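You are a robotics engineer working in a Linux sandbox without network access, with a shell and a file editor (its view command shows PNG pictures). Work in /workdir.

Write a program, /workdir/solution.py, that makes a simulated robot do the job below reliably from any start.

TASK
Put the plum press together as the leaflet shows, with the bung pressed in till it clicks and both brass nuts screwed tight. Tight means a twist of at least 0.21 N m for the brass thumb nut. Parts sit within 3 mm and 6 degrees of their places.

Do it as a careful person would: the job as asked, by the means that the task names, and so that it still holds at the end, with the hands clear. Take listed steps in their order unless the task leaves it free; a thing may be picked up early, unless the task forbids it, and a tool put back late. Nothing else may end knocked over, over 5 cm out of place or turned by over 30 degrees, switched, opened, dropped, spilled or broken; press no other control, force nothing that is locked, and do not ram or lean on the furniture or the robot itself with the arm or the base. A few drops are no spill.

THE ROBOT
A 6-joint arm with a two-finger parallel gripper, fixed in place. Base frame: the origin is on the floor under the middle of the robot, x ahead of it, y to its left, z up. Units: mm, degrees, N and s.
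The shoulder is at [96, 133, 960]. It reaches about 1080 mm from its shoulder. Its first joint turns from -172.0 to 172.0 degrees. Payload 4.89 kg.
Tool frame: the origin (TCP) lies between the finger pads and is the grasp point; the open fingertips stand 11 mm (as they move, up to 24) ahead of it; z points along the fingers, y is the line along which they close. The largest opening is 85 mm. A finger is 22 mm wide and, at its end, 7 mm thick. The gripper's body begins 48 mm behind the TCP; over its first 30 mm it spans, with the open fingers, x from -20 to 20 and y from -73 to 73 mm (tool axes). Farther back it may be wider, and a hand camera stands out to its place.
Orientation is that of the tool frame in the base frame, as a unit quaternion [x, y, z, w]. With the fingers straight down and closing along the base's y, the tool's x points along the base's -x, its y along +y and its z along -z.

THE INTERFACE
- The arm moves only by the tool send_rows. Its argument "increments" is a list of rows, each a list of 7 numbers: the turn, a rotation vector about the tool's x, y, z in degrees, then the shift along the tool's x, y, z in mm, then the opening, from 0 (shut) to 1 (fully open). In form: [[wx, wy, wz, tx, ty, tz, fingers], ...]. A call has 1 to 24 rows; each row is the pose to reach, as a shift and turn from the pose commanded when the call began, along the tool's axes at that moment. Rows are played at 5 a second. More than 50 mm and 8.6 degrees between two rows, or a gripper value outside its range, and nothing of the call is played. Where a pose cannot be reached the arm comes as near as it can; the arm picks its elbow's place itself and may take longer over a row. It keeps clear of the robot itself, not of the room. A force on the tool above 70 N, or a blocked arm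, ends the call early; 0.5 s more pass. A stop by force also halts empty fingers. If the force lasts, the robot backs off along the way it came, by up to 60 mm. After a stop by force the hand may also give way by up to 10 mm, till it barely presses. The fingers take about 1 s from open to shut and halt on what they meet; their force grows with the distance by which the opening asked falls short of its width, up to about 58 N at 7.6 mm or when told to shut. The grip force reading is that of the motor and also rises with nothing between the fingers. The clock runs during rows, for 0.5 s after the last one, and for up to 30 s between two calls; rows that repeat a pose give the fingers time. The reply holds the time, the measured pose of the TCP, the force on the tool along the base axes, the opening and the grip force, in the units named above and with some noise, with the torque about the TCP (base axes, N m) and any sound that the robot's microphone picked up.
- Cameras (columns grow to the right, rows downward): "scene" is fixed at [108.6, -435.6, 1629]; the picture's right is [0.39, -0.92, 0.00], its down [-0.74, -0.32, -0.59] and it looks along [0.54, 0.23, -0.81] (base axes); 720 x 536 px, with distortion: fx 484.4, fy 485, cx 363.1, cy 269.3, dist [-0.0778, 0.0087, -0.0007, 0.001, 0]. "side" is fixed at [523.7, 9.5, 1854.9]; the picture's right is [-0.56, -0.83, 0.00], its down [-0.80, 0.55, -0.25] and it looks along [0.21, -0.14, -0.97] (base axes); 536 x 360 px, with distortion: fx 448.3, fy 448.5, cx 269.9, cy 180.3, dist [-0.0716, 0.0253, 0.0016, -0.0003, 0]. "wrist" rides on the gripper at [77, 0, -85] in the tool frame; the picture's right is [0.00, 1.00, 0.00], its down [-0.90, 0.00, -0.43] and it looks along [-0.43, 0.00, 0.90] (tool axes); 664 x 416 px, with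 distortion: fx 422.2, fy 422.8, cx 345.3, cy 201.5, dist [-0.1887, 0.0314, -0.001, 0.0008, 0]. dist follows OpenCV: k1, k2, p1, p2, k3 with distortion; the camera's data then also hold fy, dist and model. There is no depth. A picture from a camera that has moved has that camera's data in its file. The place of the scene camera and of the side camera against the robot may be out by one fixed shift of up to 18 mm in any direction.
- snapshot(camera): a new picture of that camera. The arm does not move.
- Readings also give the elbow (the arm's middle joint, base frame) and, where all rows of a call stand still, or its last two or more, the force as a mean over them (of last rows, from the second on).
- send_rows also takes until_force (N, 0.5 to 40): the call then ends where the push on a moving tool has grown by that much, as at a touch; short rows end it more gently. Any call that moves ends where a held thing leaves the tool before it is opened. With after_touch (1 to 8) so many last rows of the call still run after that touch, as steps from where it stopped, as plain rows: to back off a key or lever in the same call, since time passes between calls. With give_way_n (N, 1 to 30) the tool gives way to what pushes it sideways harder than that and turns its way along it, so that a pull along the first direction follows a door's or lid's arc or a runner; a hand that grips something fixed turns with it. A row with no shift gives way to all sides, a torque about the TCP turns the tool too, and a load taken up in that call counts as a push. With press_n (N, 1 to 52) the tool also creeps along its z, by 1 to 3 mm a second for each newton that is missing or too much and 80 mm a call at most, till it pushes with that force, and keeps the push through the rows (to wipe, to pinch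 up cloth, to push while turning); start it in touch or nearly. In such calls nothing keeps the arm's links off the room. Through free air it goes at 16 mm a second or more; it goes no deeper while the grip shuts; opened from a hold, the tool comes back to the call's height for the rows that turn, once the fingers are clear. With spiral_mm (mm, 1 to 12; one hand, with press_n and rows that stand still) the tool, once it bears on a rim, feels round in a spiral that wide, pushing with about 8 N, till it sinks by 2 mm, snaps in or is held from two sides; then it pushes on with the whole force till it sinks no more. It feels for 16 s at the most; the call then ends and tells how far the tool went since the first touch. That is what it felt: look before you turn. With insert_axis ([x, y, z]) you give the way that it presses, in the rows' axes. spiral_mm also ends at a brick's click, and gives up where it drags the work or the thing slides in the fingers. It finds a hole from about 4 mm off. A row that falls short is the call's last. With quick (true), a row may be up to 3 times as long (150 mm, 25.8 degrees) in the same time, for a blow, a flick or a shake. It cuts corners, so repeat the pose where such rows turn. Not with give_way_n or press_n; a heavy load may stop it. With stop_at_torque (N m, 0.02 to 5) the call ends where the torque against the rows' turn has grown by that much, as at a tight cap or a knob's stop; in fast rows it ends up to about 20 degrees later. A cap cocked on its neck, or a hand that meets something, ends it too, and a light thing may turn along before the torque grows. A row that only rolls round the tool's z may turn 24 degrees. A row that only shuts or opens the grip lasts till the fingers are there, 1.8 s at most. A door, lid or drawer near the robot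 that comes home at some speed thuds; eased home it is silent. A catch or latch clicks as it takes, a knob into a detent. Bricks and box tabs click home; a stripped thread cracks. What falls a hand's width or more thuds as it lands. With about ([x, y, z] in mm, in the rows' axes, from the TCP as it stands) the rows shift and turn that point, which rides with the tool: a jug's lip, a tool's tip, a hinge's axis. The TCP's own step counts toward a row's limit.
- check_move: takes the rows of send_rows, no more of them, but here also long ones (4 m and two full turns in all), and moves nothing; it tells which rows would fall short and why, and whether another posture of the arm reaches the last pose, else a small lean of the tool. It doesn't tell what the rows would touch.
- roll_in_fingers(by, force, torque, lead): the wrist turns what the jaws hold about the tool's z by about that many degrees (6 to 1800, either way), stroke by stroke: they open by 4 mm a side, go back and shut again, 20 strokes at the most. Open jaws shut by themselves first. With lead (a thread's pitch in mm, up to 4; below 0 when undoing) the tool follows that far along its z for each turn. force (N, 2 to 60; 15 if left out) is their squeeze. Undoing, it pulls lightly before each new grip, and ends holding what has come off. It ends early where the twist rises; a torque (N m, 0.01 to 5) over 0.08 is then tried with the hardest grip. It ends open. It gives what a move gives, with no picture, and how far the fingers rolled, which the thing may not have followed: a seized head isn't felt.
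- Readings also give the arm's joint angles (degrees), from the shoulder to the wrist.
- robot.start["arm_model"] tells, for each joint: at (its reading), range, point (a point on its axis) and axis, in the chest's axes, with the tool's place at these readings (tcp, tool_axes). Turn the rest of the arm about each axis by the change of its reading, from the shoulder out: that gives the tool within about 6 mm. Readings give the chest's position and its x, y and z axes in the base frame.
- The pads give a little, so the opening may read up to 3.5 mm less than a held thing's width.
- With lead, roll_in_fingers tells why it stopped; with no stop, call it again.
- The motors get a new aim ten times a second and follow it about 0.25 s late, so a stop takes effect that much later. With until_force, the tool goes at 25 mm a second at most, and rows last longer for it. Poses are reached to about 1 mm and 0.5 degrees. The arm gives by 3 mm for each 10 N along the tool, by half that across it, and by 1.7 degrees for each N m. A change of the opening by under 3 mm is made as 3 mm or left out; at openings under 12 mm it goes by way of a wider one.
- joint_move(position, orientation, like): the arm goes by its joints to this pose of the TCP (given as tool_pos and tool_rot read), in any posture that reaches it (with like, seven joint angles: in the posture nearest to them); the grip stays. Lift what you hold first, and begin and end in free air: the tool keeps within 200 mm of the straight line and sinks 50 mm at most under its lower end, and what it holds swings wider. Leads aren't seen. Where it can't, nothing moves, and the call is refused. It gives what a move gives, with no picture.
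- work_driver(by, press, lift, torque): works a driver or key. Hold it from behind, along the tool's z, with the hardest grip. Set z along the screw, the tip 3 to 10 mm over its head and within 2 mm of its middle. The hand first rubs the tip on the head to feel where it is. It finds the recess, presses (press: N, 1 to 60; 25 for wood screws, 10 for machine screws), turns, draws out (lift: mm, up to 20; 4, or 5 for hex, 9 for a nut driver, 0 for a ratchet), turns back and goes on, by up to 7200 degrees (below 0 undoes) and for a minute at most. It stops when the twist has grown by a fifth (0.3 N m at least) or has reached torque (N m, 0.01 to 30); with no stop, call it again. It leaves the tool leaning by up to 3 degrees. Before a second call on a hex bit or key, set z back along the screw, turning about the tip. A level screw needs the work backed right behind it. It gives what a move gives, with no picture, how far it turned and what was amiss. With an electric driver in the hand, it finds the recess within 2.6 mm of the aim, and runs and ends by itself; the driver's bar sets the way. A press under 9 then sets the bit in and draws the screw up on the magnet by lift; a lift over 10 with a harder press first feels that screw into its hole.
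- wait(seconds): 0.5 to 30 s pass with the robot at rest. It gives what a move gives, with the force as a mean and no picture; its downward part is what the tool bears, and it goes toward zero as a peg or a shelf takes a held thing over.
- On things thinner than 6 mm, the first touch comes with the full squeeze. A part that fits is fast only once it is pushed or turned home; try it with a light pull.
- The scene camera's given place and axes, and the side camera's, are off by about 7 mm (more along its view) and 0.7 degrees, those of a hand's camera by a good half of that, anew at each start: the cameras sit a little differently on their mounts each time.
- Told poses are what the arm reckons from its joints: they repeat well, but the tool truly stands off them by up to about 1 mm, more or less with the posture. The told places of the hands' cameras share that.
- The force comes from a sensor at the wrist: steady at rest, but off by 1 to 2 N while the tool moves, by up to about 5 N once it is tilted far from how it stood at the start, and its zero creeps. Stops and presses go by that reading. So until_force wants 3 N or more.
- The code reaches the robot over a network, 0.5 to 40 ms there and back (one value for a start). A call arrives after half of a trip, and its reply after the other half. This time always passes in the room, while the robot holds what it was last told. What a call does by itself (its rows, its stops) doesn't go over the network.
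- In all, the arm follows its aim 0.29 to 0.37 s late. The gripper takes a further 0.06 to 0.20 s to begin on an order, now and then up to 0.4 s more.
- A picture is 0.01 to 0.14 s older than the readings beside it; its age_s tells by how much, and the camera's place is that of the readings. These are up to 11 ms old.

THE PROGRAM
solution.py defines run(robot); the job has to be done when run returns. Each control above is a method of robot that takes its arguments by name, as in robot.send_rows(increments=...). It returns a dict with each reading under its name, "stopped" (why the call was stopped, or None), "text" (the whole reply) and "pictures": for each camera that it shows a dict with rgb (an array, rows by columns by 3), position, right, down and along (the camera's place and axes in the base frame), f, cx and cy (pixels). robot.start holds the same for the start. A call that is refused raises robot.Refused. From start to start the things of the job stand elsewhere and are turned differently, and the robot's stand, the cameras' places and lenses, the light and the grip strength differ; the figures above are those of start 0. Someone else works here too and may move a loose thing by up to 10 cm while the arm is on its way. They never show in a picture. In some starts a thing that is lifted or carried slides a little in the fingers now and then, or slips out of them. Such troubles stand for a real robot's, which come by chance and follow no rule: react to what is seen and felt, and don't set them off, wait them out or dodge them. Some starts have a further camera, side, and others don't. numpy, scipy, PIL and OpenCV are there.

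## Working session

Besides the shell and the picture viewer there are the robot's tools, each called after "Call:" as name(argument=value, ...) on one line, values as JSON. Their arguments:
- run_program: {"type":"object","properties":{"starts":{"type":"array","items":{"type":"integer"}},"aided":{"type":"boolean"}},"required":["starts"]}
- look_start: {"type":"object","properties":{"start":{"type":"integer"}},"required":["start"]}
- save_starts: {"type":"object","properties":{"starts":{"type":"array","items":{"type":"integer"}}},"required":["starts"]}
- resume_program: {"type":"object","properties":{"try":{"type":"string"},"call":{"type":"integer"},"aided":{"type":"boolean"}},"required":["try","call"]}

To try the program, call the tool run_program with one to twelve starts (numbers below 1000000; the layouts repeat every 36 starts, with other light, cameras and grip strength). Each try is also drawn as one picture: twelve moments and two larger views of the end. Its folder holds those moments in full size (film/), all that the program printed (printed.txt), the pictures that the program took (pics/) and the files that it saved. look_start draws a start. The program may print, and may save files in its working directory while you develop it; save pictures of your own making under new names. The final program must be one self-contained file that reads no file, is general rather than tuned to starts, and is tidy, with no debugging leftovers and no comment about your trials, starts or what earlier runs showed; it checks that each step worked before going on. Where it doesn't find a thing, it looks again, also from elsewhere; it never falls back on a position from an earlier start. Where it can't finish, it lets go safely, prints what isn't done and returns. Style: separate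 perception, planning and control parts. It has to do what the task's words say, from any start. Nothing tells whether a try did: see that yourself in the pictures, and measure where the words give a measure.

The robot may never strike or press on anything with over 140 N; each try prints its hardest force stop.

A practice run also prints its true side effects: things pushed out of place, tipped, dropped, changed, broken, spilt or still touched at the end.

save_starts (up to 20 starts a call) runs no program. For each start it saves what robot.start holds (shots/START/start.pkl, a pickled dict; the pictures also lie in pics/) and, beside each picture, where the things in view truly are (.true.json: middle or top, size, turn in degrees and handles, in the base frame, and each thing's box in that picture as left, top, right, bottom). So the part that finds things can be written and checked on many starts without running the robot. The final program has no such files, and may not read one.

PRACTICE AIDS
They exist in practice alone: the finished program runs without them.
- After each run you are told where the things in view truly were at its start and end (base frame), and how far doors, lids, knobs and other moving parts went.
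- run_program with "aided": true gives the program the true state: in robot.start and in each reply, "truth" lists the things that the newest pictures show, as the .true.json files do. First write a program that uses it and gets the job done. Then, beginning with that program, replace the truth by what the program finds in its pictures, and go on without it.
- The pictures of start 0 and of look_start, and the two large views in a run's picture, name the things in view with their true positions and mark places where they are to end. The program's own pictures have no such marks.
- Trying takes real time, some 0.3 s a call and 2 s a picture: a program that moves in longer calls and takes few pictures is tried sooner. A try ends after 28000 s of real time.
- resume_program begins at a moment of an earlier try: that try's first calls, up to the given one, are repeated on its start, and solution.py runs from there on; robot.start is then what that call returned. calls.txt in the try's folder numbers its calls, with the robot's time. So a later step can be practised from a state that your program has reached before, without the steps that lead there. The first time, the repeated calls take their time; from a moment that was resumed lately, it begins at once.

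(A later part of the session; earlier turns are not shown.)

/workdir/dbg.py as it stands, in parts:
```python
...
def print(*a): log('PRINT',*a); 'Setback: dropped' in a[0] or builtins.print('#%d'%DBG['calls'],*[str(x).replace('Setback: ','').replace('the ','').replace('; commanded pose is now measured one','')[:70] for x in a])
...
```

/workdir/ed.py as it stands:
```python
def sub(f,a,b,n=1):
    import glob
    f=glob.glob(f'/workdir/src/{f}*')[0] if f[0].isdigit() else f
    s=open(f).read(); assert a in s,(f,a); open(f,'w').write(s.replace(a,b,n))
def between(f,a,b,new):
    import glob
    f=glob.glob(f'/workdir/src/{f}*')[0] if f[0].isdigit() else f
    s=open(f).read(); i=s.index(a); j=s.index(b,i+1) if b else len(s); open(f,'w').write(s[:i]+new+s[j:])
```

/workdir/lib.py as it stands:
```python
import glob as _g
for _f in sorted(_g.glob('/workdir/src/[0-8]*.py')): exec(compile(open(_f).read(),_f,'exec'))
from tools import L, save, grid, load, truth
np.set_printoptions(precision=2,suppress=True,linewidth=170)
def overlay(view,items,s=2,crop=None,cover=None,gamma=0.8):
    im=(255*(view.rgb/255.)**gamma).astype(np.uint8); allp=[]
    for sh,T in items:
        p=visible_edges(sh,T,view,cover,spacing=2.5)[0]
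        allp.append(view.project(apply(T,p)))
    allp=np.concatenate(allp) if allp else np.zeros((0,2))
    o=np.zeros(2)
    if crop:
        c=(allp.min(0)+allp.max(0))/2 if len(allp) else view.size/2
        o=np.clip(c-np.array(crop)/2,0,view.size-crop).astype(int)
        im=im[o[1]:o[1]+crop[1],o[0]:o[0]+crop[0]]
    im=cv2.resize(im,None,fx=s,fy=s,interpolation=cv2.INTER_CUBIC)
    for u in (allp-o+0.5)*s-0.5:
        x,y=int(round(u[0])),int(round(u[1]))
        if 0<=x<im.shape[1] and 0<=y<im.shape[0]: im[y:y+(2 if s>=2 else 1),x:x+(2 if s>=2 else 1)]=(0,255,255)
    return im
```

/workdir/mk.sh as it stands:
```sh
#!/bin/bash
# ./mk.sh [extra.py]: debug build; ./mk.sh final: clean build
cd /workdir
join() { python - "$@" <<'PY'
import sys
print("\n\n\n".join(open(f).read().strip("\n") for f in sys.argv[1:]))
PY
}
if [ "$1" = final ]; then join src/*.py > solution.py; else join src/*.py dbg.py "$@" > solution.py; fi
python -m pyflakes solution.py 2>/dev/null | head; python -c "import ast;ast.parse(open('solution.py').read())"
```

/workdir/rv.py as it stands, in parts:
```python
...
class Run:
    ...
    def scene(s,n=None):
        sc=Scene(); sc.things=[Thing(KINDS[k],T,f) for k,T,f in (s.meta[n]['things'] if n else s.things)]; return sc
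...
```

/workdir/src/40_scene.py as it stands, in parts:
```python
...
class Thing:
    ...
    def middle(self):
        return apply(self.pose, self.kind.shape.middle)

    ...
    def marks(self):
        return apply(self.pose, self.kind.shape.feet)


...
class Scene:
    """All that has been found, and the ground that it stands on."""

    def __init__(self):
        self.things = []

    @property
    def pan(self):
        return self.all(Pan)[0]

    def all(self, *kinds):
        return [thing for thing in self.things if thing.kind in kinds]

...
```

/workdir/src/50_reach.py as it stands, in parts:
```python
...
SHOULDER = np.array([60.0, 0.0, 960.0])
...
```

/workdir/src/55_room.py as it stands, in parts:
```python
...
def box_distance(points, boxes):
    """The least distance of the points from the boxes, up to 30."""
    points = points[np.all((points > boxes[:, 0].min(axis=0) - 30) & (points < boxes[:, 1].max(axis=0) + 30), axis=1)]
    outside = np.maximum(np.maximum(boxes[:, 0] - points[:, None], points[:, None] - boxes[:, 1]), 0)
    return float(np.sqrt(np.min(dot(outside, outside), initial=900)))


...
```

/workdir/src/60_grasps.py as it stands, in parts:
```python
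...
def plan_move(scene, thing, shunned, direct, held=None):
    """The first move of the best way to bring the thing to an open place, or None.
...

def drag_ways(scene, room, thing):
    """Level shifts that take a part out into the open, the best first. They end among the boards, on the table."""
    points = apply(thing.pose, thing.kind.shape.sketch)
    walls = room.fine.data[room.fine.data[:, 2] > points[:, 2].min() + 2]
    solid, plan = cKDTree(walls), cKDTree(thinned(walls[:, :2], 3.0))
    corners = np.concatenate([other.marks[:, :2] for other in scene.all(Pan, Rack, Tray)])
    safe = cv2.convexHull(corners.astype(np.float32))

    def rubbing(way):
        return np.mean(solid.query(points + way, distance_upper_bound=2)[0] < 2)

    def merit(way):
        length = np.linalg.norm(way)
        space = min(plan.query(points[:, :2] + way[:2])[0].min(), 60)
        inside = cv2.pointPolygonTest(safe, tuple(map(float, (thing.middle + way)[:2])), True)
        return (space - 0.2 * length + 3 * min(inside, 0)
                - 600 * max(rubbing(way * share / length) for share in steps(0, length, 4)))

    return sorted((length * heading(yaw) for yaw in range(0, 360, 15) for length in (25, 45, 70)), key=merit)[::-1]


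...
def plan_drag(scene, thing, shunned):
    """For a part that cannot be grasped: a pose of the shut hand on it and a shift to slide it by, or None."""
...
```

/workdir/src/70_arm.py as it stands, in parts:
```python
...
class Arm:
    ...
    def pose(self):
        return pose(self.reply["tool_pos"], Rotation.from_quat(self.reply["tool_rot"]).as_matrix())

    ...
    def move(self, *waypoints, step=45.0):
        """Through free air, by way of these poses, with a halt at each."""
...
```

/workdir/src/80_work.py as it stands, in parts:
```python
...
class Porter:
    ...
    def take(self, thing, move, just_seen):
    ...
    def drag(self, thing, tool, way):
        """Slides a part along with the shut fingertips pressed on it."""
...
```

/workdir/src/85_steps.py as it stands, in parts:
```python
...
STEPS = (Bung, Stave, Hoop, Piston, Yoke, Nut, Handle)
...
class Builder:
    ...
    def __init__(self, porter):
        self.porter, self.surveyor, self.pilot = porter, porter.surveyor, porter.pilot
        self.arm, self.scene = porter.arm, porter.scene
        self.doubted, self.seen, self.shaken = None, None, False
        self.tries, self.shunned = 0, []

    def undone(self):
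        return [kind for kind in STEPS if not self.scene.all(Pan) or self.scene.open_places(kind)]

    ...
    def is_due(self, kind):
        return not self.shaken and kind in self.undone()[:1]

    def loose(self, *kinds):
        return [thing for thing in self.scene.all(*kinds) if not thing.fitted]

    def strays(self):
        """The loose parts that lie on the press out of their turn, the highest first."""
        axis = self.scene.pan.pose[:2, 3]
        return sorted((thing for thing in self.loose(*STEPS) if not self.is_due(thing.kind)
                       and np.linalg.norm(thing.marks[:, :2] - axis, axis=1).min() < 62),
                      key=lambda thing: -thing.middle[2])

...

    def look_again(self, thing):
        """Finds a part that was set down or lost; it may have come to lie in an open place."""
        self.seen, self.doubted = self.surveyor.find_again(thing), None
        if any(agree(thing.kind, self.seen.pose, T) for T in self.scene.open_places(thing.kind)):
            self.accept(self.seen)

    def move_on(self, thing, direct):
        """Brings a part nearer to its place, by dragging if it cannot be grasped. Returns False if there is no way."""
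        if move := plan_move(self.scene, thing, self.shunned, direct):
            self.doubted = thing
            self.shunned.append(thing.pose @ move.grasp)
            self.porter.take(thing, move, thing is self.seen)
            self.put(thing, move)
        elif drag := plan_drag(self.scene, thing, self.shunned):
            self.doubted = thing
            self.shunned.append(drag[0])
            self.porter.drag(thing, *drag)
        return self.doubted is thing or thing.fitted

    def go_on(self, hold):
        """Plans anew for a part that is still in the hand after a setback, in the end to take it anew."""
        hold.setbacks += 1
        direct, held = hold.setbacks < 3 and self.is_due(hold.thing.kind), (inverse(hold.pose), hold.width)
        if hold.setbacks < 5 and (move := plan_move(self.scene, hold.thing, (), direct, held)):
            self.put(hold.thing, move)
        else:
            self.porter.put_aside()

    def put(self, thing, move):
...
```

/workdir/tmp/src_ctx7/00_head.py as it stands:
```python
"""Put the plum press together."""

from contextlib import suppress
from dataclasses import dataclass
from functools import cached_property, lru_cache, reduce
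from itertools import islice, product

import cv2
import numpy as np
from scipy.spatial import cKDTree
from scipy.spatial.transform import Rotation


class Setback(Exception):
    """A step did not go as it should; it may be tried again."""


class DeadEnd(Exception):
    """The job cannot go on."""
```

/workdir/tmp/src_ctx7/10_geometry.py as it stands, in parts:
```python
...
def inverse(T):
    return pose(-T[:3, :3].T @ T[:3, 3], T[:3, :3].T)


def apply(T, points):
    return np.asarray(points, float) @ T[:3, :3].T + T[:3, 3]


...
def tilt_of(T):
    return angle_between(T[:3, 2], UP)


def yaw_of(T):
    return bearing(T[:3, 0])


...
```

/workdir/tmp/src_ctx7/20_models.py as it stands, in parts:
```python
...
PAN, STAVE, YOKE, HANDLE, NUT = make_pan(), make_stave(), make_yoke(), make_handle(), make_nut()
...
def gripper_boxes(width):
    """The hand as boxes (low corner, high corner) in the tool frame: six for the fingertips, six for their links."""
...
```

```bash
cd /workdir; export OMP_NUM_THREADS=1 OPENBLAS_NUM_THREADS=1; cat rv.py; cat src/20_models.py; python rv.py 28 32 207 209 211 -o
```

```text
"""run viewer: python rv.py RUN START calls... [-s scale] [-c w,h]"""
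import sys; sys.path.insert(0,'/workdir')
from lib import *
import pickle,json,time
KINDS={k.name:k for k in (Pan,Rack,Tray,Leaflet,Bung,Stave,Hoop,Piston,Yoke,Handle,Nut)}
def desc(f): return '(%.2f n%d %s y%.0f t%.0f)'%(f.score,f.count,' '.join('%.1f'%x for x in f.pose[:3,3]),yaw_of(f.pose),tilt_of(f.pose))
class Run:
    def __init__(s,run,start):
        s.d=f'/workdir/runs/{run:03d}_start{start}'; m=pickle.load(open(s.d+'/meta.pkl','rb')); s.meta={x['call']:x for x in m['meta']}; s.things=m['things']; s.mount=m['meta'][-1]['mount']
        import glob; fs=sorted(glob.glob(s.d+'/pics/*_wrist.png'),key=lambda f:int(f.split('/')[-1].split('_')[0]))[1:]; s.files=dict(zip(s.meta,fs[-len(s.meta):] if len(fs)>len(s.meta) else fs))
        s.tone=0.0; ks=[k for k,m in s.meta.items() if sum(t[0] in('rack','tray','pan') for t in m['things'])==3]
        s.tone=m.get('tone',None) if m.get('tone',None) is not None else s.scene(ks[0]).table_tone([s.view(k) for k in list(s.meta)[:5]])
    def view(s,n):
        m=s.meta[n]; p=json.load(open(s.files[n][:-3]+'json')); p['rgb']=cv2.imread(s.files[n])[...,::-1]
        v=View(p,s.tone); v.ride(m['tool'],s.mount,m['width']); v.index=n; return v
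    def scene(s,n=None):
        sc=Scene(); sc.things=[Thing(KINDS[k],T,f) for k,T,f in (s.meta[n]['things'] if n else s.things)]; return sc
    def hold(s,n): return s.meta[n]['hold']
    def pic(s,n,scale=1,crop=None,only=None,at=None,ov=True):
        v=s.view(n); sc=s.scene(n); h=s.hold(n)
        if h: sc.things[h[0]].pose=v.tool@h[1]
        items=[(t.kind.shape,t.pose) for t in sc.things if not only or t.kind.name in only] if ov else []
        im=overlay(v,items,scale,cover=join([t.kind.shape.at(t.pose) for t in sc.things]) if sc.things else None)
        if crop:
            c=v.project(at if at is not None else (sc.things[h[0]].middle if h else apply(v.tool,[0,0,60])))*scale; wh=np.array(crop)*scale
            o=np.clip(c-wh/2,0,v.size*scale-wh).astype(int); im=im[o[1]:o[1]+int(wh[1]),o[0]:o[0]+int(wh[0])].copy()
        cv2.putText(im,str(n),(5,20),0,0.6,(255,0,255),2); return im
if __name__=='__main__':
    import argparse; a=argparse.ArgumentParser(); a.add_argument('n',nargs='+',type=int); a.add_argument('-s',type=int,default=1); a.add_argument('-c'); a.add_argument('-o',default='a'); a.add_argument('-g',type=int,default=2); a.add_argument('-k'); a.add_argument('-a'); a.add_argument('-r',action='store_true'); a=a.parse_args()
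    r=Run(*a.n[:2]); save(f'/workdir/tmp/{a.o}.png',grid([r.pic(n,a.s,a.c and eval(a.c),a.k,a.a and eval(a.a),not a.r) for n in a.n[2:]],a.g))
# ======================================================================
# The kit and the gripper: sizes and shapes, each in its own frame with z up as assembled
# ======================================================================

SLOT_COUNT, SLOT_RADIUS, SLOT_TOP, SLOT_FLOOR = 10, 47.0, 32.0, 18.5
SPOUT_HOLE = np.array([0.0, -98.0, 27.6])
POST_SPAN, POST_SHOULDER, POST_TOP = 90.0, 137.0, 166.0
STAVE_LENGTH = 85.0
STAVE_FLIP = shift(z=STAVE_LENGTH) @ turn(EX, 180)
BUNG_PROUD = 8.5
NUT_HOME, NUT_PROUD, NUT_PITCH = POST_SHOULDER + 21.5, 8.2, 1.25
TABLE, BOARD_TOP = 740.0, 16.0


def slot_pose(k):
    """Where the foot of stave k stands in the pan's frame."""
    return turn(UP, 360.0 * k / SLOT_COUNT) @ shift(0, SLOT_RADIUS, SLOT_FLOOR)


def make_pan():
    dish = lathe([(0, 2), (75.9, 2), (75.9, 30), (75.5, 30.9), (74.7, 31.2), (70.9, 31.2), (70.9, 8), (0, 8)], 60)
    ring = lathe([(57, 8), (57, SLOT_TOP), (38.4, SLOT_TOP), (38.4, 18.6), (0, 18.6)], 48)
    slots = join(opening(rectangle(22.4, 8.45), SLOT_TOP - SLOT_FLOOR).at(slot_pose(k)) for k in range(SLOT_COUNT))
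    spout = (prism(np.array([[-12.8, -111.8], [12.8, -111.8], [20, -72], [-20, -72]]), 0, SPOUT_HOLE[2])
             + opening(circle(5.65, 20), 0).at(pose(SPOUT_HOLE)))
    post = lathe([(6.9, 29), (6.9, POST_SHOULDER), (3.9, POST_SHOULDER), (3.9, POST_TOP - 1.2), (2.9, POST_TOP),
                  (0, POST_TOP)], 16).at(shift(POST_SPAN))
    side = post + box(33, 29.4, 1, 29.2).at(shift(88.5))
    return dish + ring + slots + spout + side + side.at(turn(UP, 180))


def make_stave():
    section = rectangle(22.05, 8.1, 1.3)
    return loft([(0 * section, 0), (section * [0.93, 0.8], 0), (section, 0.8), (section, STAVE_LENGTH - 0.8),
                 (section * [0.93, 0.8], STAVE_LENGTH), (0 * section, STAVE_LENGTH)])


def make_yoke():
    holes = join(opening(circle(4.4, 20), 13.5).at(shift(side * POST_SPAN)) for side in (-1, 1))
    screw = lathe([(11.4, 13.5), (11.4, 23), (5.7, 23), (5.7, 58), (7.9, 58), (7.9, 62), (0, 62)], 20)
    return box(209.7, 23.6, 0.3, 13.5, 6) + holes + screw + rod(5.7, -26, 0.3, 16) + box(7.8, 7.8, 62, 77.7)


def make_handle():
    socket, rim = polygon(8.6, 4, 24), circle(11.95, 24)
    hub = loft([(socket, -7.8), (rim, -7.8), (rim, 7.8), (socket, 7.8), (socket, -7.8)])
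    arm = lathe([(3.85, 11), (3.85, 30.2), (5.7, 30.2), (7.6, 32), (7.6, 65.4), (5.7, 67.2), (0, 67.2)], 16)
    return hub + arm.at(turn(EY, 90)) + arm.at(turn(EY, -90))


def make_nut():
    bore, head, collar = circle(4.0, 24), circle(14.05, 24), circle(9, 24)
    return loft([(bore, -8), (collar, -8), (collar, -3), (head, -3), (head, 8), (bore, 8), (bore, -8)])


PAN, STAVE, YOKE, HANDLE, NUT = make_pan(), make_stave(), make_yoke(), make_handle(), make_nut()
HOOP = lathe([(56.3, 0), (59, 0), (59, 17), (43.25, 17), (43.25, 14), (53, 14), (56.3, 0)], 60)
PISTON = lathe([(0, 0), (35.4, 0), (37.2, 1.8), (37.2, 12.3), (35.4, 14.1), (16.1, 14.1), (11, 24), (11, 80.5),
                (9.4, 82), (0, 82)], 36)
BUNG = lathe([(0, -10), (3.4, -10), (4.0, -9.6), (5.3, -6), (5.3, -0.3), (5.6, 0), (8.8, 0), (9.1, 0.3), (9.1, 2.9),
              (8.8, 3.2), (8.0, 3.2), (7.7, 3.5), (7.7, 18.4), (6.5, 19.6), (0, 19.6)], 24)

RACK_SLOTS = [shift(x, y, 4) for y in (-100, -50, 0, 50, 100) for x in (95, 40)]
RACK = box(270, 270, 0, BOARD_TOP, 8)
TRAY_HOLE, TRAY_YOKE = shift(75, -70, BOARD_TOP), shift(0, 70, 46)
TRAY = (box(240, 210, 0, BOARD_TOP, 8) + opening(circle(6.2, 20), 0).at(TRAY_HOLE)
        + join(box(16, 48, BOARD_TOP, 46).at(shift(x, 70)) for x in (-75, 75))
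        + join(rod(3.2, BOARD_TOP, 26, 12).at(shift(*spot)) for spot in ((0, -5), (-85, -70), (-25, -70))))
LEAFLET = box(428, 300, -3, 0).at(turn(EX, 55) @ shift(0, 150))


@dataclass(frozen=True, eq=False)
class Kind:
    """A sort of thing: how it looks, and how it may lie.

    period is the turn about its z that brings it onto itself, 0 for a round thing. rests are the (pitch, roll)
    it is usually found at, falls those it may have after a fall. score is what a fit must reach to be believed.
    depth is how far it sinks into its place, proud how far above that it may come to bear.
    """
    name: str
    shape: Shape
    tint: str
    period: float
    score: float
    rests: tuple = ((0, 0),)
    falls: tuple = ()
    depth: float = 0.0
    proud: float = 2.5


def attitudes(pitches, rolls=(0,)):
    return tuple((pitch, roll) for pitch in pitches for roll in rolls)


Pan = Kind("pan", PAN, "red", 360, 0.22)
Rack = Kind("rack", RACK, "walnut", 90, 0.22)
Tray = Kind("tray", TRAY, "walnut", 180, 0.22)
Leaflet = Kind("leaflet", LEAFLET, "paper", 360, 0.22)
Bung = Kind("bung", BUNG, "black", 0, 0.27, attitudes(range(0, 181, 20)), depth=9, proud=11)
Stave = Kind("stave", STAVE, "beech", 180, 0.28,
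             falls=attitudes(range(0, 91, 10), (90,)) + attitudes(range(10, 91, 10)), depth=14)
Hoop = Kind("hoop", HOOP, "steel", 0, 0.25, attitudes((0, 8, 15)), attitudes((22, 30, 40, 52, 64, 165, 180)), depth=14)
Piston = Kind("piston", PISTON, "beech", 0, 0.25, attitudes((0, 9, 18, 27)), attitudes((36, 45, 90, 100, 110)), depth=88)
Yoke = Kind("yoke", YOKE, "red", 180, 0.25, falls=attitudes((-14, 0, 14), range(0, 121, 20)), depth=29)
Handle = Kind("handle", HANDLE, "black", 180, 0.25, attitudes((0, 8), (0, 90)), attitudes((15, 25), (0, 90)), depth=16)
Nut = Kind("nut", NUT, "brass", 0, 0.3, attitudes(range(0, 181, 22)), depth=8, proud=5)

PLACES = {Bung: [pose(SPOUT_HOLE) @ shift(z=1)],
          Stave: [slot_pose(k) for k in range(SLOT_COUNT)],
          Hoop: [shift(z=SLOT_FLOOR + STAVE_LENGTH - 14)],
          Piston: [shift(z=SLOT_FLOOR)],
          Yoke: [shift(z=POST_SHOULDER)],
          Nut: [shift(side * POST_SPAN, 0, NUT_HOME + NUT_PROUD) for side in (-1, 1)],
          Handle: [shift(z=POST_SHOULDER + 69.8)]}
BOARD_LOADS = {Rack: [(Stave, T) for T in RACK_SLOTS], Tray: [(Yoke, TRAY_YOKE)]}
HOLDERS = {Bung: [(Tray, TRAY_HOLE)], Stave: [(Rack, T) for T in RACK_SLOTS], Yoke: [(Tray, TRAY_YOKE)]}
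LOOSE_PARTS = {Rack: [Hoop, Piston], Tray: [Handle, Nut, Nut, Bung]}


def likenesses(kind):
    """Turns that bring a part onto itself."""
    flips = [np.eye(4)] + {Stave: [STAVE_FLIP], Handle: [turn(EX, 180)]}.get(kind, [])
    return [S @ F for S in spins(kind.period or (6 if kind is Hoop else 15)) for F in flips]


MAX_OPENING = 85.0
CAMERA_MOUNT = frame([77, 0, -85], [-0.431, 0, 0.9023], EY)


def finger_reach(width):
    """How far the fingertips stand ahead of the TCP: they swing on links as they close."""
    return np.sqrt(57.5 ** 2 - (width / 2 - 5.7) ** 2) - 32.7


def gripper_boxes(width):
    """The hand as boxes (low corner, high corner) in the tool frame: six for the fingertips, six for their links."""
    tip, half = finger_reach(width), width / 2
    knuckle = 62 + 11 * width / MAX_OPENING
    finger = [((-11, half, tip - 38), (11, half + 7.2, tip)),
              ((-8, half, tip - 30), (8, half + 13.5, tip - 8)),
              ((-11, half, tip - 40), (11, half + 17, tip - 30)),
              ((-20, min(half, 10), -78), (20, half + 18, tip - 38)),
              ((-14, half, -78), (14, half + 33, tip - 42)),
              ((-14, half, -78), (14, (half + 33 + knuckle) / 2, tip - 54)),
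              ((-20, 0, -95), (20, knuckle, -48))]
    both = [part for low, high in finger
            for part in ((low, high), ((low[0], -high[1], low[2]), (high[0], -low[1], high[2])))]
    body = [((-38, -42, -150), (38, 42, -78)), ((-45, -45, -300), (45, 45, -150)),
            ((30, -24, -125), (100, 24, -72)), ((-61, -22, -132), (-30, 22, -84))]
    return np.array(both + body, float)


def box_corners(boxes):
    return boxes[:, np.indices((2, 2, 2)).reshape(3, 8).T, np.arange(3)]usage: rv.py [-h] [-s S] [-c C] [-o O] [-g G] [-k K] [-a A] [-r] n [n ...]
rv.py: error: argument -o: expected one argument
```

```bash
cd /workdir; export OMP_NUM_THREADS=1 OPENBLAS_NUM_THREADS=1; python rv.py 28 32 207 209 211 213 -r
cat > tmp/t1.py <<'E'
from rv import *
r=Run(28,32); sc=r.scene(213)
st=[t for t in sc.all(Stave) if not t.fitted and tilt_of(t.pose)>45][0]
print(st.middle, sc.pan.middle, yaw_of(sc.pan.pose))
fit_=[t for t in sc.all(Stave) if t.fitted]
for t in fit_: print(np.round(t.middle), np.round(np.linalg.norm(st.marks[:,:2]-t.middle[:2],axis=1).min()))
cl=apply(st.pose,STAVE.sketch)
fit_.sort(key=lambda t:np.linalg.norm(cl[:,:2]-t.middle[:2],axis=1).min())
for k,t in enumerate(fit_):
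    t0=time.time()
    t.fitted=False; m=plan_move(sc,t,(),False); print('remove',np.round(t.middle),m and np.round(m.target[:3,3]),'%.1f'%(time.time()-t0))
    if m: t.pose=m.outcome
    t0=time.time(); m=plan_move(sc,st,(),True); print(k+1,'move',m and (m.final,m.width,np.round(m.target[:3,3])),'%.1f'%(time.time()-t0)); 
    t0=time.time(); m=plan_drag(sc,st,()); print('  drag',m and np.round(m[1]),'%.1f'%(time.time()-t0))
E
PYTHONPATH=. python tmp/t1.py
```

```text
Traceback (most recent call last):
  File "/workdir/tmp/t1.py", line 1, in <module>
    from rv import *
  File "/workdir/rv.py", line 3, in <module>
    from lib import *
  File "/workdir/lib.py", line 2, in <module>
    for _f in sorted(_g.glob('/workdir/src/[0-8]*.py')): exec(compile(open(_f).read(),_f,'exec'))
                                                         ~~~~^^^^^^^^^^^^^^^^^^^^^^^^^^^^^^^^^^^^
  File "/workdir/src/00_head.py", line 9, in <module>
    import cv2
ModuleNotFoundError: No module named 'cv2'
```

View /workdir/tmp/a.png

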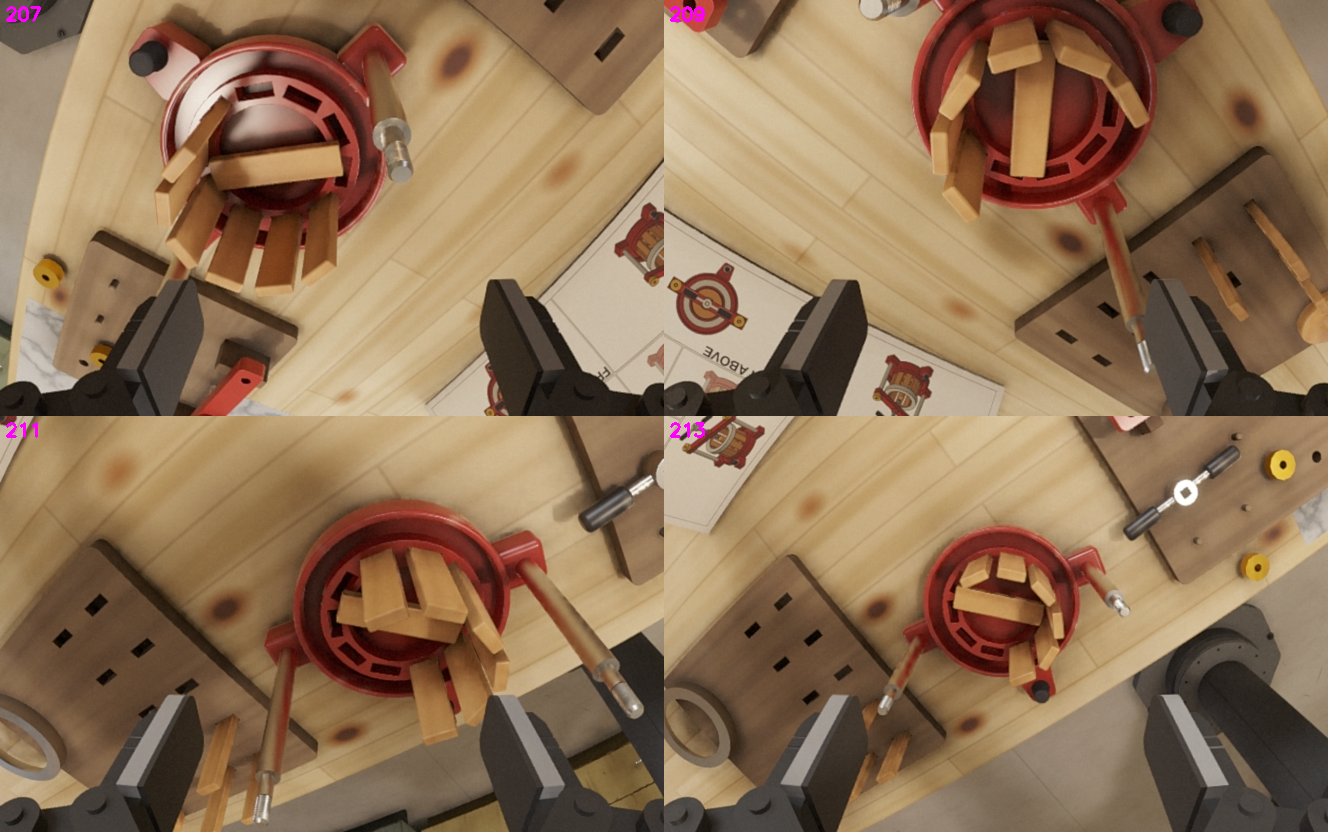

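```bash
cd /workdir; export OMP_NUM_THREADS=1 OPENBLAS_NUM_THREADS=1; sed -i '1i import sys; sys.path.insert(0,"/workdir")' tmp/t1.py; python tmp/t1.py
```

```text
[ 686.83 -319.33  775.06] [ 673.98 -302.63  821.7 ] -146.1941700677156
[ 658. -278.  800.] 30.0
[ 710. -357.  800.] 27.0
[ 682. -365.  800.] 35.0
[ 655. -354.  800.] 28.0
[ 640. -301.  800.] 8.0
[ 639. -330.  800.] 6.0
remove [ 639. -330.  800.] [ 878. -244.  744.] 1.5
1 move None 7.5
  drag None 2.0
remove [ 640. -301.  800.] [ 842. -209.  744.] 0.8
2 move None 5.8
  drag [24.  6.  0.] 0.5
remove [ 710. -357.  800.] [ 881. -170.  744.] 0.8
3 move (False, np.float64(22.0), array([ 878., -121.,  760.])) 14.0
  drag [45.  0.  0.] 0.4
remove [ 655. -354.  800.] [ 845. -135.  744.] 0.8
4 move (False, np.float64(22.0), array([ 426., -593.,  760.])) 11.6
  drag [45.  0.  0.] 0.3
remove [ 658. -278.  800.] [ 917. -205.  744.] 0.7
5 move (False, np.float64(22.0), array([ 424., -583.,  760.])) 8.8
  drag [-18.  18.   0.] 0.2
remove [ 682. -365.  800.] [ 914. -279.  744.] 0.8
6 move (False, np.float64(22.0), array([ 424., -583.,  760.])) 14.1
  drag [ 32. -32.   0.] 0.2
```

```bash
cd /workdir; export OMP_NUM_THREADS=1 OPENBLAS_NUM_THREADS=1; cp -r src tmp/src_ctx8; cat ed.py; python - <<'E'
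from ed import *
sub('40','''    def __init__(self):
        self.things = []
''','''    def __init__(self, things=()):
        self.things = list(things)
''')
sub('60','''def drag_ways(''','''def plan_clearing(scene, thing):
    """For a stave that has fallen among those that stand: the one most in the hand's way and its move, or None."""
    standing = [stave for stave in scene.all(Stave) if stave.fitted and thing.kind is Stave]
    cleared = Scene(other for other in scene.things if other not in standing)
    if standing and (wanted := plan_move(cleared, thing, (), False)):
        to_hand, boxes = inverse(thing.pose @ wanted.grasp), gripper_boxes(wanted.taking.opening)
        for stave in sorted(standing, key=lambda stave: box_distance(apply(to_hand @ stave.pose, STAVE.sketch), boxes)):
            if move := plan_move(scene, stave, (), False):
                return stave, move
    return None


def drag_ways(''')
between('85','    def strays(self):','    def look_again(','''    def is_on_press(self, thing):
        return np.linalg.norm(thing.marks[:, :2] - self.scene.pan.pose[:2, 3], axis=1).min() < 62

    def strays(self):
        """The loose parts that lie on the press out of their turn, the highest first."""
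        return sorted((thing for thing in self.loose(*STEPS) if not self.is_due(thing.kind) and self.is_on_press(thing)),
                      key=lambda thing: -thing.middle[2])

    def waiting(self):
        """The loose parts of the step that is due: first those on the press or fallen over, then the farthest."""
        return sorted(self.loose(self.undone()[0]), reverse=True, key=lambda thing: (
            self.is_on_press(thing), 10 < tilt_of(thing.pose) < 170, np.linalg.norm(thing.middle - SHOULDER)))

''')
between('85','    def move_on(self','    def go_on(','''    def move_on(self, thing, direct):
        """Brings a part nearer to its place. If it cannot be grasped, makes room or drags it. False if there is no way."""
        if move := plan_move(self.scene, thing, self.shunned, direct):
            self.carry(thing, move)
        elif clearing := plan_clearing(self.scene, thing):
            self.carry(*clearing)
        elif drag := plan_drag(self.scene, thing, self.shunned):
            self.doubted = thing
            self.shunned.append(drag[0])
            self.porter.drag(thing, *drag)
        else:
            return False
        return True

    def carry(self, thing, move):
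        self.doubted, thing.fitted = thing, False
        self.shunned.append(thing.pose @ move.grasp)
        self.porter.take(thing, move, thing is self.seen)
        self.put(thing, move)

''')
E
sed -n 28,75p src/85_steps.py
```

```text
def sub(f,a,b,n=1):
    import glob
    f=glob.glob(f'/workdir/src/{f}*')[0] if f[0].isdigit() else f
    s=open(f).read(); assert a in s,(f,a); open(f,'w').write(s.replace(a,b,n))
def between(f,a,b,new):
    import glob
    f=glob.glob(f'/workdir/src/{f}*')[0] if f[0].isdigit() else f
    s=open(f).read(); i=s.index(a); j=s.index(b,i+1) if b else len(s); open(f,'w').write(s[:i]+new+s[j:])
            if not (self.undone() or self.shaken):
                return
            if self.tries == TRIES_PER_PART:
                break
            self.tries += 1
            try:
                self.advance()
            except Setback as setback:
                print(f"Setback: {setback}.")
                self.shaken |= self.pilot.note_loss()
                self.seen = None
        raise DeadEnd("the work makes no headway")

    def advance(self):
        """Does what is most urgent."""
        if self.pilot.hold:
            self.go_on(self.pilot.hold)
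        elif self.doubted:
            self.look_again(self.doubted)
        elif any(self.move_on(thing, direct=False) for thing in self.strays()):
            return
        elif self.shaken:
            self.shaken = not self.surveyor.review_press()
        elif not any(self.move_on(thing, direct=True) for thing in self.waiting()):
            self.doubted = self.waiting()[0]
            raise Setback(f"there is no way to move the {self.doubted.kind.name}")

    def is_due(self, kind):
        return not self.shaken and kind in self.undone()[:1]

    def loose(self, *kinds):
        return [thing for thing in self.scene.all(*kinds) if not thing.fitted]

    def is_on_press(self, thing):
        return np.linalg.norm(thing.marks[:, :2] - self.scene.pan.pose[:2, 3], axis=1).min() < 62

    def strays(self):
        """The loose parts that lie on the press out of their turn, the highest first."""
        return sorted((thing for thing in self.loose(*STEPS) if not self.is_due(thing.kind) and self.is_on_press(thing)),
                      key=lambda thing: -thing.middle[2])

    def waiting(self):
        """The loose parts of the step that is due: first those on the press or fallen over, then the farthest."""
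        return sorted(self.loose(self.undone()[0]), reverse=True, key=lambda thing: (
            self.is_on_press(thing), 10 < tilt_of(thing.pose) < 170, np.linalg.norm(thing.middle - SHOULDER)))

    def look_again(self, thing):
        """Finds a part that was set down or lost; it may have come to lie in an open place."""
```

```bash
cd /workdir; export OMP_NUM_THREADS=1 OPENBLAS_NUM_THREADS=1; python mkres.py 28 32 211 "builder.undone=lambda: [k for k in (Stave,) if scene.open_places(k)]; builder.shaken=True; builder.doubted=scene.things[-1]"; tail -12 solution.py | cut -c1-200; sed -n 205,215p runs/028_start32/calls.txt | cut -c1-150
```

```text
RATE=0
def _run(robot):
    K={k.name:k for k in (Pan,Rack,Tray,Leaflet)+STEPS}
    scene=Scene(); arm=Arm(robot); arm.mount=np.array([[-0.00418344341881024, -0.899387470779185, -0.43713233260259154, 81.33577601448533], [0.9999909635577623, -0.0034320709649801524, -0.002508723123
    scene.things=[Thing(K[k],np.array(T),f) for k,T,f in [('pan', [[-0.8309278610518337, 0.5563801665478614, 6.909764821566681e-12, 683.9719651211253], [-0.5563801665478616, -0.8309278610518337, -6.27
    surveyor=Surveyor(Pilot(arm,scene)); builder=Builder(Porter(surveyor)); DBG['rng']=np.random.default_rng(SALT)
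    hold=None
    if hold: builder.pilot.hold=Hold(scene.things[hold[0]],np.array(hold[1]),hold[2]); arm.opening=0; builder.doubted=builder.pilot.hold.thing
    builder.undone=lambda: [k for k in (Stave,) if scene.open_places(k)]; builder.shaken=True; builder.doubted=scene.things[-1]
    try: builder.assemble()
    except (Setback,DeadEnd) as e: print('Stopped: %s'%e)
    builder.withdraw()
205 412.4 s send_rows
206 413.7 s send_rows
207 413.7 s snapshot
208 416.9 s send_rows
209 417.0 s snapshot
210 420.2 s send_rows
211 420.2 s snapshot
212 439.5 s send_rows
213 439.5 s snapshot
214 443.8 s send_rows
215 443.8 s snapshot
```

Call:
resume_program(try="028_start32", call=211, aided=true)

```text
start 32: the program ran to its end; ended at 829 s after 197 calls; force stops 0; side effects: none; picture: runs/029_start32/film.png
truly, at the start (base frame, mm): plum press pan middle [675.0, -303.0, 823.0], turned -146.0 degrees; press stave middle [811.0, -100.0, 786.0], turned -135.0 degrees; press stave middle [772.0, -139.0, 786.0], turned -135.0 degrees; press stave middle [846.0, -135.0, 786.0], turned -135.0 degrees; press stave middle [808.0, -174.0, 786.0], turned -135.0 degrees; press stave middle [882.0, -170.0, 786.0], turned -135.0 degrees; press stave middle [843.0, -209.0, 786.0], turned -135.0 degrees; press stave middle [918.0, -205.0, 786.0], turned -135.0 degrees; press stave middle [879.0, -244.0, 786.0], turned -135.0 degrees; press stave middle [953.0, -240.0, 786.0], turned -135.0 degrees; press stave middle [915.0, -279.0, 786.0], turned -135.0 degrees; press hoop middle [1046.0, -94.0, 764.0], turned 177.0 degrees; press piston middle [898.0, -3.0, 797.0], turned -162.0 degrees; press yoke middle [545.0, -573.0, 812.0], turned -135.0 degrees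; press handle middle [535.0, -455.0, 764.0], turned -131.0 degrees; brass thumb nut middle [441.0, -505.0, 764.0], turned -160.0 degrees
truly, at the end (base frame, mm): plum press pan middle [675.0, -303.0, 823.0], turned -146.0 degrees; press stave middle [730.0, -305.0, 800.0], turned 106.0 degrees; press stave middle [714.0, -281.0, 800.0], turned 142.0 degrees; press stave middle [711.0, -356.0, 800.0], turned -146.0 degrees; press stave middle [729.0, -334.0, 800.0], turned 71.0 degrees; press stave middle [683.0, -364.0, 800.0], turned 178.0 degrees; press stave middle [659.0, -279.0, 800.0], turned -146.0 degrees; press stave middle [656.0, -354.0, 800.0], turned -38.0 degrees; press stave middle [686.0, -271.0, 800.0], turned 178.0 degrees; press stave middle [639.0, -331.0, 800.0], turned 106.0 degrees; press stave middle [641.0, -301.0, 800.0], turned 70.0 degrees; press hoop middle [1046.0, -94.0, 764.0], turned 177.0 degrees; press piston middle [898.0, -3.0, 797.0], turned -162.0 degrees; press yoke middle [545.0, -573.0, 812.0], turned -135.0 degrees; press handle middle [535.0, -455.0, 764.0], turned -131.0 degrees; brass thumb nut middle [441.0, -505.0, 764.0], turned -160.0 degrees
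END  828.6 #408 CPU 126 MB162 fitted 11
```

```bash
cd /workdir; grep -E "PLAN|DRAG|PRINT|CONFIRM" runs/029_start32/log.txt | cut -c1-150
```

```text
 429.1 #217 CONFIRM stave True d1 ([687.0, -320.0, 776.0], 90) 
 429.1 #217 PLAN stave none 10s
 429.1 #217 PLAN stave [ 687. -319.  776.] t90 rest [ 403. -546.  760.] w22 lean 8/0 acc 0.0/0.5 26s MB161
 429.1 #217 PLAN stave [ 710. -357.  800.] t0 rest [ 878. -244.  786.] w8 lean 0/0 acc 0.0/0.0 1s MB161
 495.3 #242 CONFIRM stave True d1 ([879.0, -245.0, 786.0], 0) 
 495.3 #242 PLAN stave none 9s
 495.3 #242 PLAN stave [ 687. -319.  776.] t90 rest [ 403. -546.  760.] w22 lean 8/0 acc 0.0/0.5 20s MB161
 495.3 #242 PLAN stave [ 682. -365.  800.] t0 rest [ 842. -209.  786.] w8 lean 6/6 acc 0.0/0.0 1s MB161
 562.2 #266 CONFIRM stave True d1 ([843.0, -210.0, 786.0], 0) 
 562.2 #266 PLAN stave [ 687. -319.  776.] t90 rest [ 445. -562.  760.] w22 lean 8/0 acc 0.0/0.5 12s MB161
 617.3 #291 CONFIRM stave True d1 ([446.0, -563.0, 760.0], 90) 
 637.1 #297 PLAN stave [ 446. -562.  760.] t90 final [ 710. -356.  800.] w22 lean 48/42 acc 0.6/0.0 2s MB162
 671.9 #316 PLAN stave [ 878. -245.  786.] t0 final [ 683. -365.  800.] w8 lean 0/0 acc 0.0/0.0 1s MB162
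 700.8 #333 PLAN stave [ 842. -210.  785.] t1 final [ 686. -270.  800.] w8 lean 7/6 acc 0.0/0.0 1s MB162
 727.7 #350 PLAN stave [ 807. -174.  786.] t0 final [ 728. -333.  800.] w8 lean 0/0 acc 0.0/0.0 1s MB162
 757.6 #367 PLAN stave [ 810. -100.  786.] t0 final [ 730. -305.  800.] w8 lean 6/6 acc 0.0/0.0 1s MB162
 788.7 #384 PLAN stave [ 771. -139.  786.] t0 final [ 714. -280.  800.] w8 lean 6/6 acc 0.0/0.0 1s MB162
```

```bash
cd /workdir; cat src/00_head.py src/70_arm.py src/50_reach.py
```

```text
"""Put the plum press together."""

from contextlib import suppress
from copy import copy
from dataclasses import dataclass
from functools import cached_property, lru_cache, reduce
from itertools import islice, product

import cv2
import numpy as np
from scipy.spatial import cKDTree
from scipy.spatial.transform import Rotation


class Setback(Exception):
    """A step did not go as it should; it may be tried again."""


class DeadEnd(Exception):
    """The job cannot go on."""

# ======================================================================
# Control: the arm, its fingers and its camera
# ======================================================================

MAX_ROWS = 24
GIVE = np.array([0.19, 0.19, 0.38])


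class Arm:
    """Moves the tool to poses in the base frame, and keeps track of the pose last commanded."""

    def __init__(self, robot):
        self.robot, self.reply = robot, robot.start
        self.aim, self.landings = self.pose, 1
        self.opening = min(self.width, MAX_OPENING)
        self.mount, self.table_tone = CAMERA_MOUNT, 0.0

    @property
    def pose(self):
        return pose(self.reply["tool_pos"], Rotation.from_quat(self.reply["tool_rot"]).as_matrix())

    @property
    def width(self):
        return float(self.reply["gripper_width"])

    @property
    def force(self):
        return np.array(self.reply["force"], float)

    @property
    def twist(self):
        """The torque against a clockwise turn, seen from above."""
        return float(self.reply["torque"][2])

    def heard(self, *sounds):
        lines = [line for line in self.reply["text"].lower().splitlines() if line.startswith("heard")]
        return any(sound in line for line in lines for sound in sounds)

    def play(self, poses, **options):
        """One call of rows. Returns whether it ran to its end."""
        steps = [untwist(inverse(self.aim) @ T) for T in poses]
        rows = [[*map(float, step[3:]), *map(float, step[:3]), self.opening / MAX_OPENING] for step in steps]
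        try:
            self.reply = self.robot.send_rows(increments=rows, **options)
        except self.robot.Refused as refusal:
            raise Setback(f"a move was refused: {refusal}") from refusal
        start, self.aim = self.aim, poses[-1]
        if "on the row's line" in self.reply["text"]:
            way = (self.aim - start)[:3, 3]
            self.aim = between(start, self.aim, (self.pose - start)[:3, 3] @ way / max(way @ way, 1e-9))
        elif self.reply["stopped"] or "now the measured one" in self.reply["text"]:
            self.aim, self.landings = self.pose, 1
        elif "press_n" in options:
            self.aim, self.landings = self.pose @ pose(-GIVE * (self.force @ self.pose[:3, :3])), 0
        return not self.reply["stopped"]

    def play_all(self, poses, **options):
        return all(self.play(poses[first:first + MAX_ROWS], **options) for first in range(0, len(poses), MAX_ROWS))

    def note_landing(self):
        """In free air the tool lands round the commanded pose, so the landings tell where that is."""
        distance, angle = gap(self.aim, self.pose)
        self.landings = 1 if distance > 2.5 or angle > 1.5 else min(self.landings + 1, 10)
        self.aim = between(self.aim, self.pose, 1.0 / self.landings)

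    def move(self, *waypoints, step=45.0):
        """Through free air, by way of these poses, with a halt at each."""
        for route in (waypoints, waypoints[-1:], waypoints[-1:]):
            poses = [T for A, B in zip((self.aim, *route), route) for T in leg(A, B, step) + [B]][:-1]
            if not self.play_all(poses):
                raise Setback(f"the arm was stopped: {self.reply['stopped']}")
            self.note_landing()
            distance, angle = gap(self.aim, waypoints[-1])
            if distance < 1.2 and angle < 1.0:
                return
        raise Setback("the arm fell short of its goal")

    def feel(self, goal, force, step=4.0):
        """Straight toward the goal till the tool meets this force. Returns whether it met it."""
        return not self.play(leg(self.aim, goal, max(step, gap(self.aim, goal)[0] / (MAX_ROWS - 0.1))), until_force=force)

    def press(self, force, rows=5, **options):
        """Push straight down with this force."""
        self.play([self.aim] * rows, press_n=force, insert_axis=[*map(float, -self.aim[2, :3])], **options)

    def ease(self):
        """Stop pushing, and stay."""
        if gap(self.aim, self.pose)[0] > 1.5:
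            self.play(leg(self.aim, self.pose, 4.0))

    def grip(self, opening):
        self.opening = float(np.clip(opening, 0, MAX_OPENING))
        self.play([self.aim])

    def rest(self):
        self.reply = self.robot.wait(seconds=0.5)

    def look(self):
        view = View(self.robot.snapshot(camera="wrist")["pictures"]["wrist"], self.table_tone)
        view.ride(pose(self.reply["tool_pos"], (view.told @ inverse(CAMERA_MOUNT))[:3, :3]), self.mount, self.width)
        return view


@dataclass
class Hold:
    """A part between the fingers, and its pose in the tool frame."""
    thing: Thing
    pose: np.ndarray
    width: float
    setbacks: int = 0


class Pilot:
    """Takes the hand, with what it holds, round the things on the table."""

    def __init__(self, arm, scene):
        self.arm, self.scene, self.hold = arm, scene, None

    def room(self):
        return Room(self.scene, self.hold and self.hold.thing)

    def travel(self, goal, opening=None):
        """Go to the goal; an empty hand takes this opening where there is room for it."""
        arm, room = self.arm, self.room()
        load = apply(self.hold.pose, self.hold.thing.kind.shape.sketch) if self.hold else None
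        if not self.hold and opening is not None and abs(opening - arm.opening) > 1:
            for rise in range(0, 200, 25):
                over = within_reach(raised(arm.aim, rise))
                if room.clearance(over, max(opening, arm.width)) > 10:
                    break
            if rise:
                arm.move(over)
            arm.grip(opening)
        way = room.route(arm.aim, goal, arm.width, load)
        if way is None:
            raise Setback("there is no clear way")
        arm.move(*way)

    def rise(self, height):
        if height > 1:
            self.arm.move(within_reach(raised(self.arm.aim, height)), step=20)

    def has_lost(self):
        return self.hold is not None and self.arm.width < self.hold.width - 4

    def check_hold(self):
        if self.has_lost():
            raise Setback(f"the {self.hold.thing.kind.name} has slipped out")

    def note_loss(self):
        """If the part has slipped out, it is taken to lie under the hand. Returns whether it has."""
        lost = self.has_lost()
        if lost:
            thing, T = self.hold.thing, self.arm.pose @ self.hold.pose
            under = apply(T, thing.kind.shape.middle)[:2]
            thing.pose, self.hold = standing_on(thing.kind.shape, np.append(under, self.scene.ground(under)), T), None
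        return lost

    def look_from(self, poses):
        views = []
        for T in poses:
            try:
                self.travel(T, MAX_OPENING)
                views.append(self.arm.look())
                if self.hold:
                    views[-1].hide(self.hold.thing.kind.shape.at(views[-1].tool @ self.hold.pose))
            except Setback as setback:
                self.check_hold()
                print(f"A view is left out: {setback}.")
        return views

    def look_round(self, marks, distance, count, but=None, seen_from=()):
        return self.look_from(viewpoints(self.scene, marks, distance, count, self.arm.aim, but, seen_from))
# ======================================================================
# Planning: what the arm can reach
# ======================================================================

SHOULDER = np.array([60.0, 0.0, 960.0])
UPPER_ARM, FOREARM, WRIST_OFFSET, WRIST_LINK, HAND_LENGTH = 425.0, 392.0, 134.0, 100.0, 242.0
MAX_STRETCH, MAX_ROLL = 813.0, 168.0


def dot(a, b):
    return np.sum(a * b, axis=-1)


def wrist_of(position, z):
    """The wrist's middle, the direction of its link, and the normal of the arm's plane."""
    wrist = position - HAND_LENGTH * z
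    out = (wrist - SHOULDER) * [1, 1, 0]
    aside = np.minimum(1.0, WRIST_OFFSET / np.linalg.norm(out, axis=-1, keepdims=True))
    left = np.sqrt(1 - aside ** 2) * np.cross(UP, unit(out)) + aside * unit(out)
    return wrist, unit(np.cross(left, z)), left


def posture(T):
    """For these tool poses: how far the arm stretches, how far the hand is rolled, and the arm's room to spare.

    The room falls below 0 where the wrist is folded up or drawn in against the base; 1 is a fair margin.
    """
    x, y, z, position = np.moveaxis(T[..., :3, :], -1, 0)
    wrist, link, left = wrist_of(position, z)
    end = wrist + WRIST_LINK * link - WRIST_OFFSET * left
    stretch = np.linalg.norm(end - SHOULDER, axis=-1)
    fold = np.degrees(np.arccos(np.clip(dot(z, left), -1, 1)))
    off_base = np.maximum(np.linalg.norm(end[..., :2], axis=-1) - 310, end[..., 2] - 920)
    spare = np.min([(138 - fold) / 6, (fold - 24) / 6, off_base / 20, (end[..., 0] - 10) / 20, (stretch - 245) / 15], 0)
    return stretch, np.degrees(np.arctan2(-dot(link, y), dot(link, x))), spare


def reachable(T):
    stretch, roll, spare = posture(T)
    return (spare > 0) & (stretch < MAX_STRETCH) & (np.abs(roll) < MAX_ROLL)


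def effort(T):
    """A cost for leaning, stretching and rolling the hand; infinite out of easy reach."""
    stretch, roll, spare = posture(T)
    lean = np.degrees(np.arccos(np.clip(-T[..., 2, 2], -1, 1)))
    cost = (lean / 32) ** 2 + (np.maximum(stretch - 780, 0) / 22) ** 2 + (roll / 200) ** 2
    return np.where((spare > 1) & (stretch < MAX_STRETCH) & (np.abs(roll) < MAX_ROLL - 6) & (lean < 68), cost, np.inf)


def within_reach(T):
    """The pose, drawn in toward the shoulder as far as it takes to reach it."""
    inward = unit((SHOULDER - T[:3, 3]) * [1, 1, 0])
    return next((P for P in (moved(T, inward * d) for d in range(0, 300, 10)) if posture(P)[0] < MAX_STRETCH - 5), T)


def rolled(position, z, roll):
    return frame(position, z, wrist_of(np.asarray(position, float), unit(z))[1]) @ turn(UP, roll)


def leg(A, B, step=45.0, swing=8.0):
    """Poses from A to B, the hand rolling the way that its joint allows."""
    roll_a, roll_b = posture(A)[1], posture(B)[1]

    def at(share):
        return rolled(A[:3, 3] + share * (B - A)[:3, 3], A[:3, 2] + share * (B - A)[:3, 2],
                      roll_a + share * (roll_b - roll_a))

    distance, angle = gap(A, B)
    if angle < 15:
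        count = max(1, int(np.ceil(max(distance / step, angle / swing))))
        return [between(A, B, k / count) for k in range(1, count + 1)]
    shares = np.linspace(0, 1, 25)
    fine = [at(share) for share in shares]
    lengths = np.cumsum([0] + [max(np.divide(gap(a, b), (step, swing))) for a, b in zip(fine, fine[1:])])
    return [at(share) for share in np.interp(steps(0, lengths[-1], 1)[:-1], lengths, shares)] + [B]


def looking_at(target, yaw, pitch, distance):
    """The tool pose from which the wrist camera looks at the target along this bearing, pitch below the level."""
    along = heading(yaw) * np.cos(np.radians(pitch)) - UP * np.sin(np.radians(pitch))
    return frame(np.asarray(target, float) - distance * along, along, heading(yaw + 90)) @ inverse(CAMERA_MOUNT)
```

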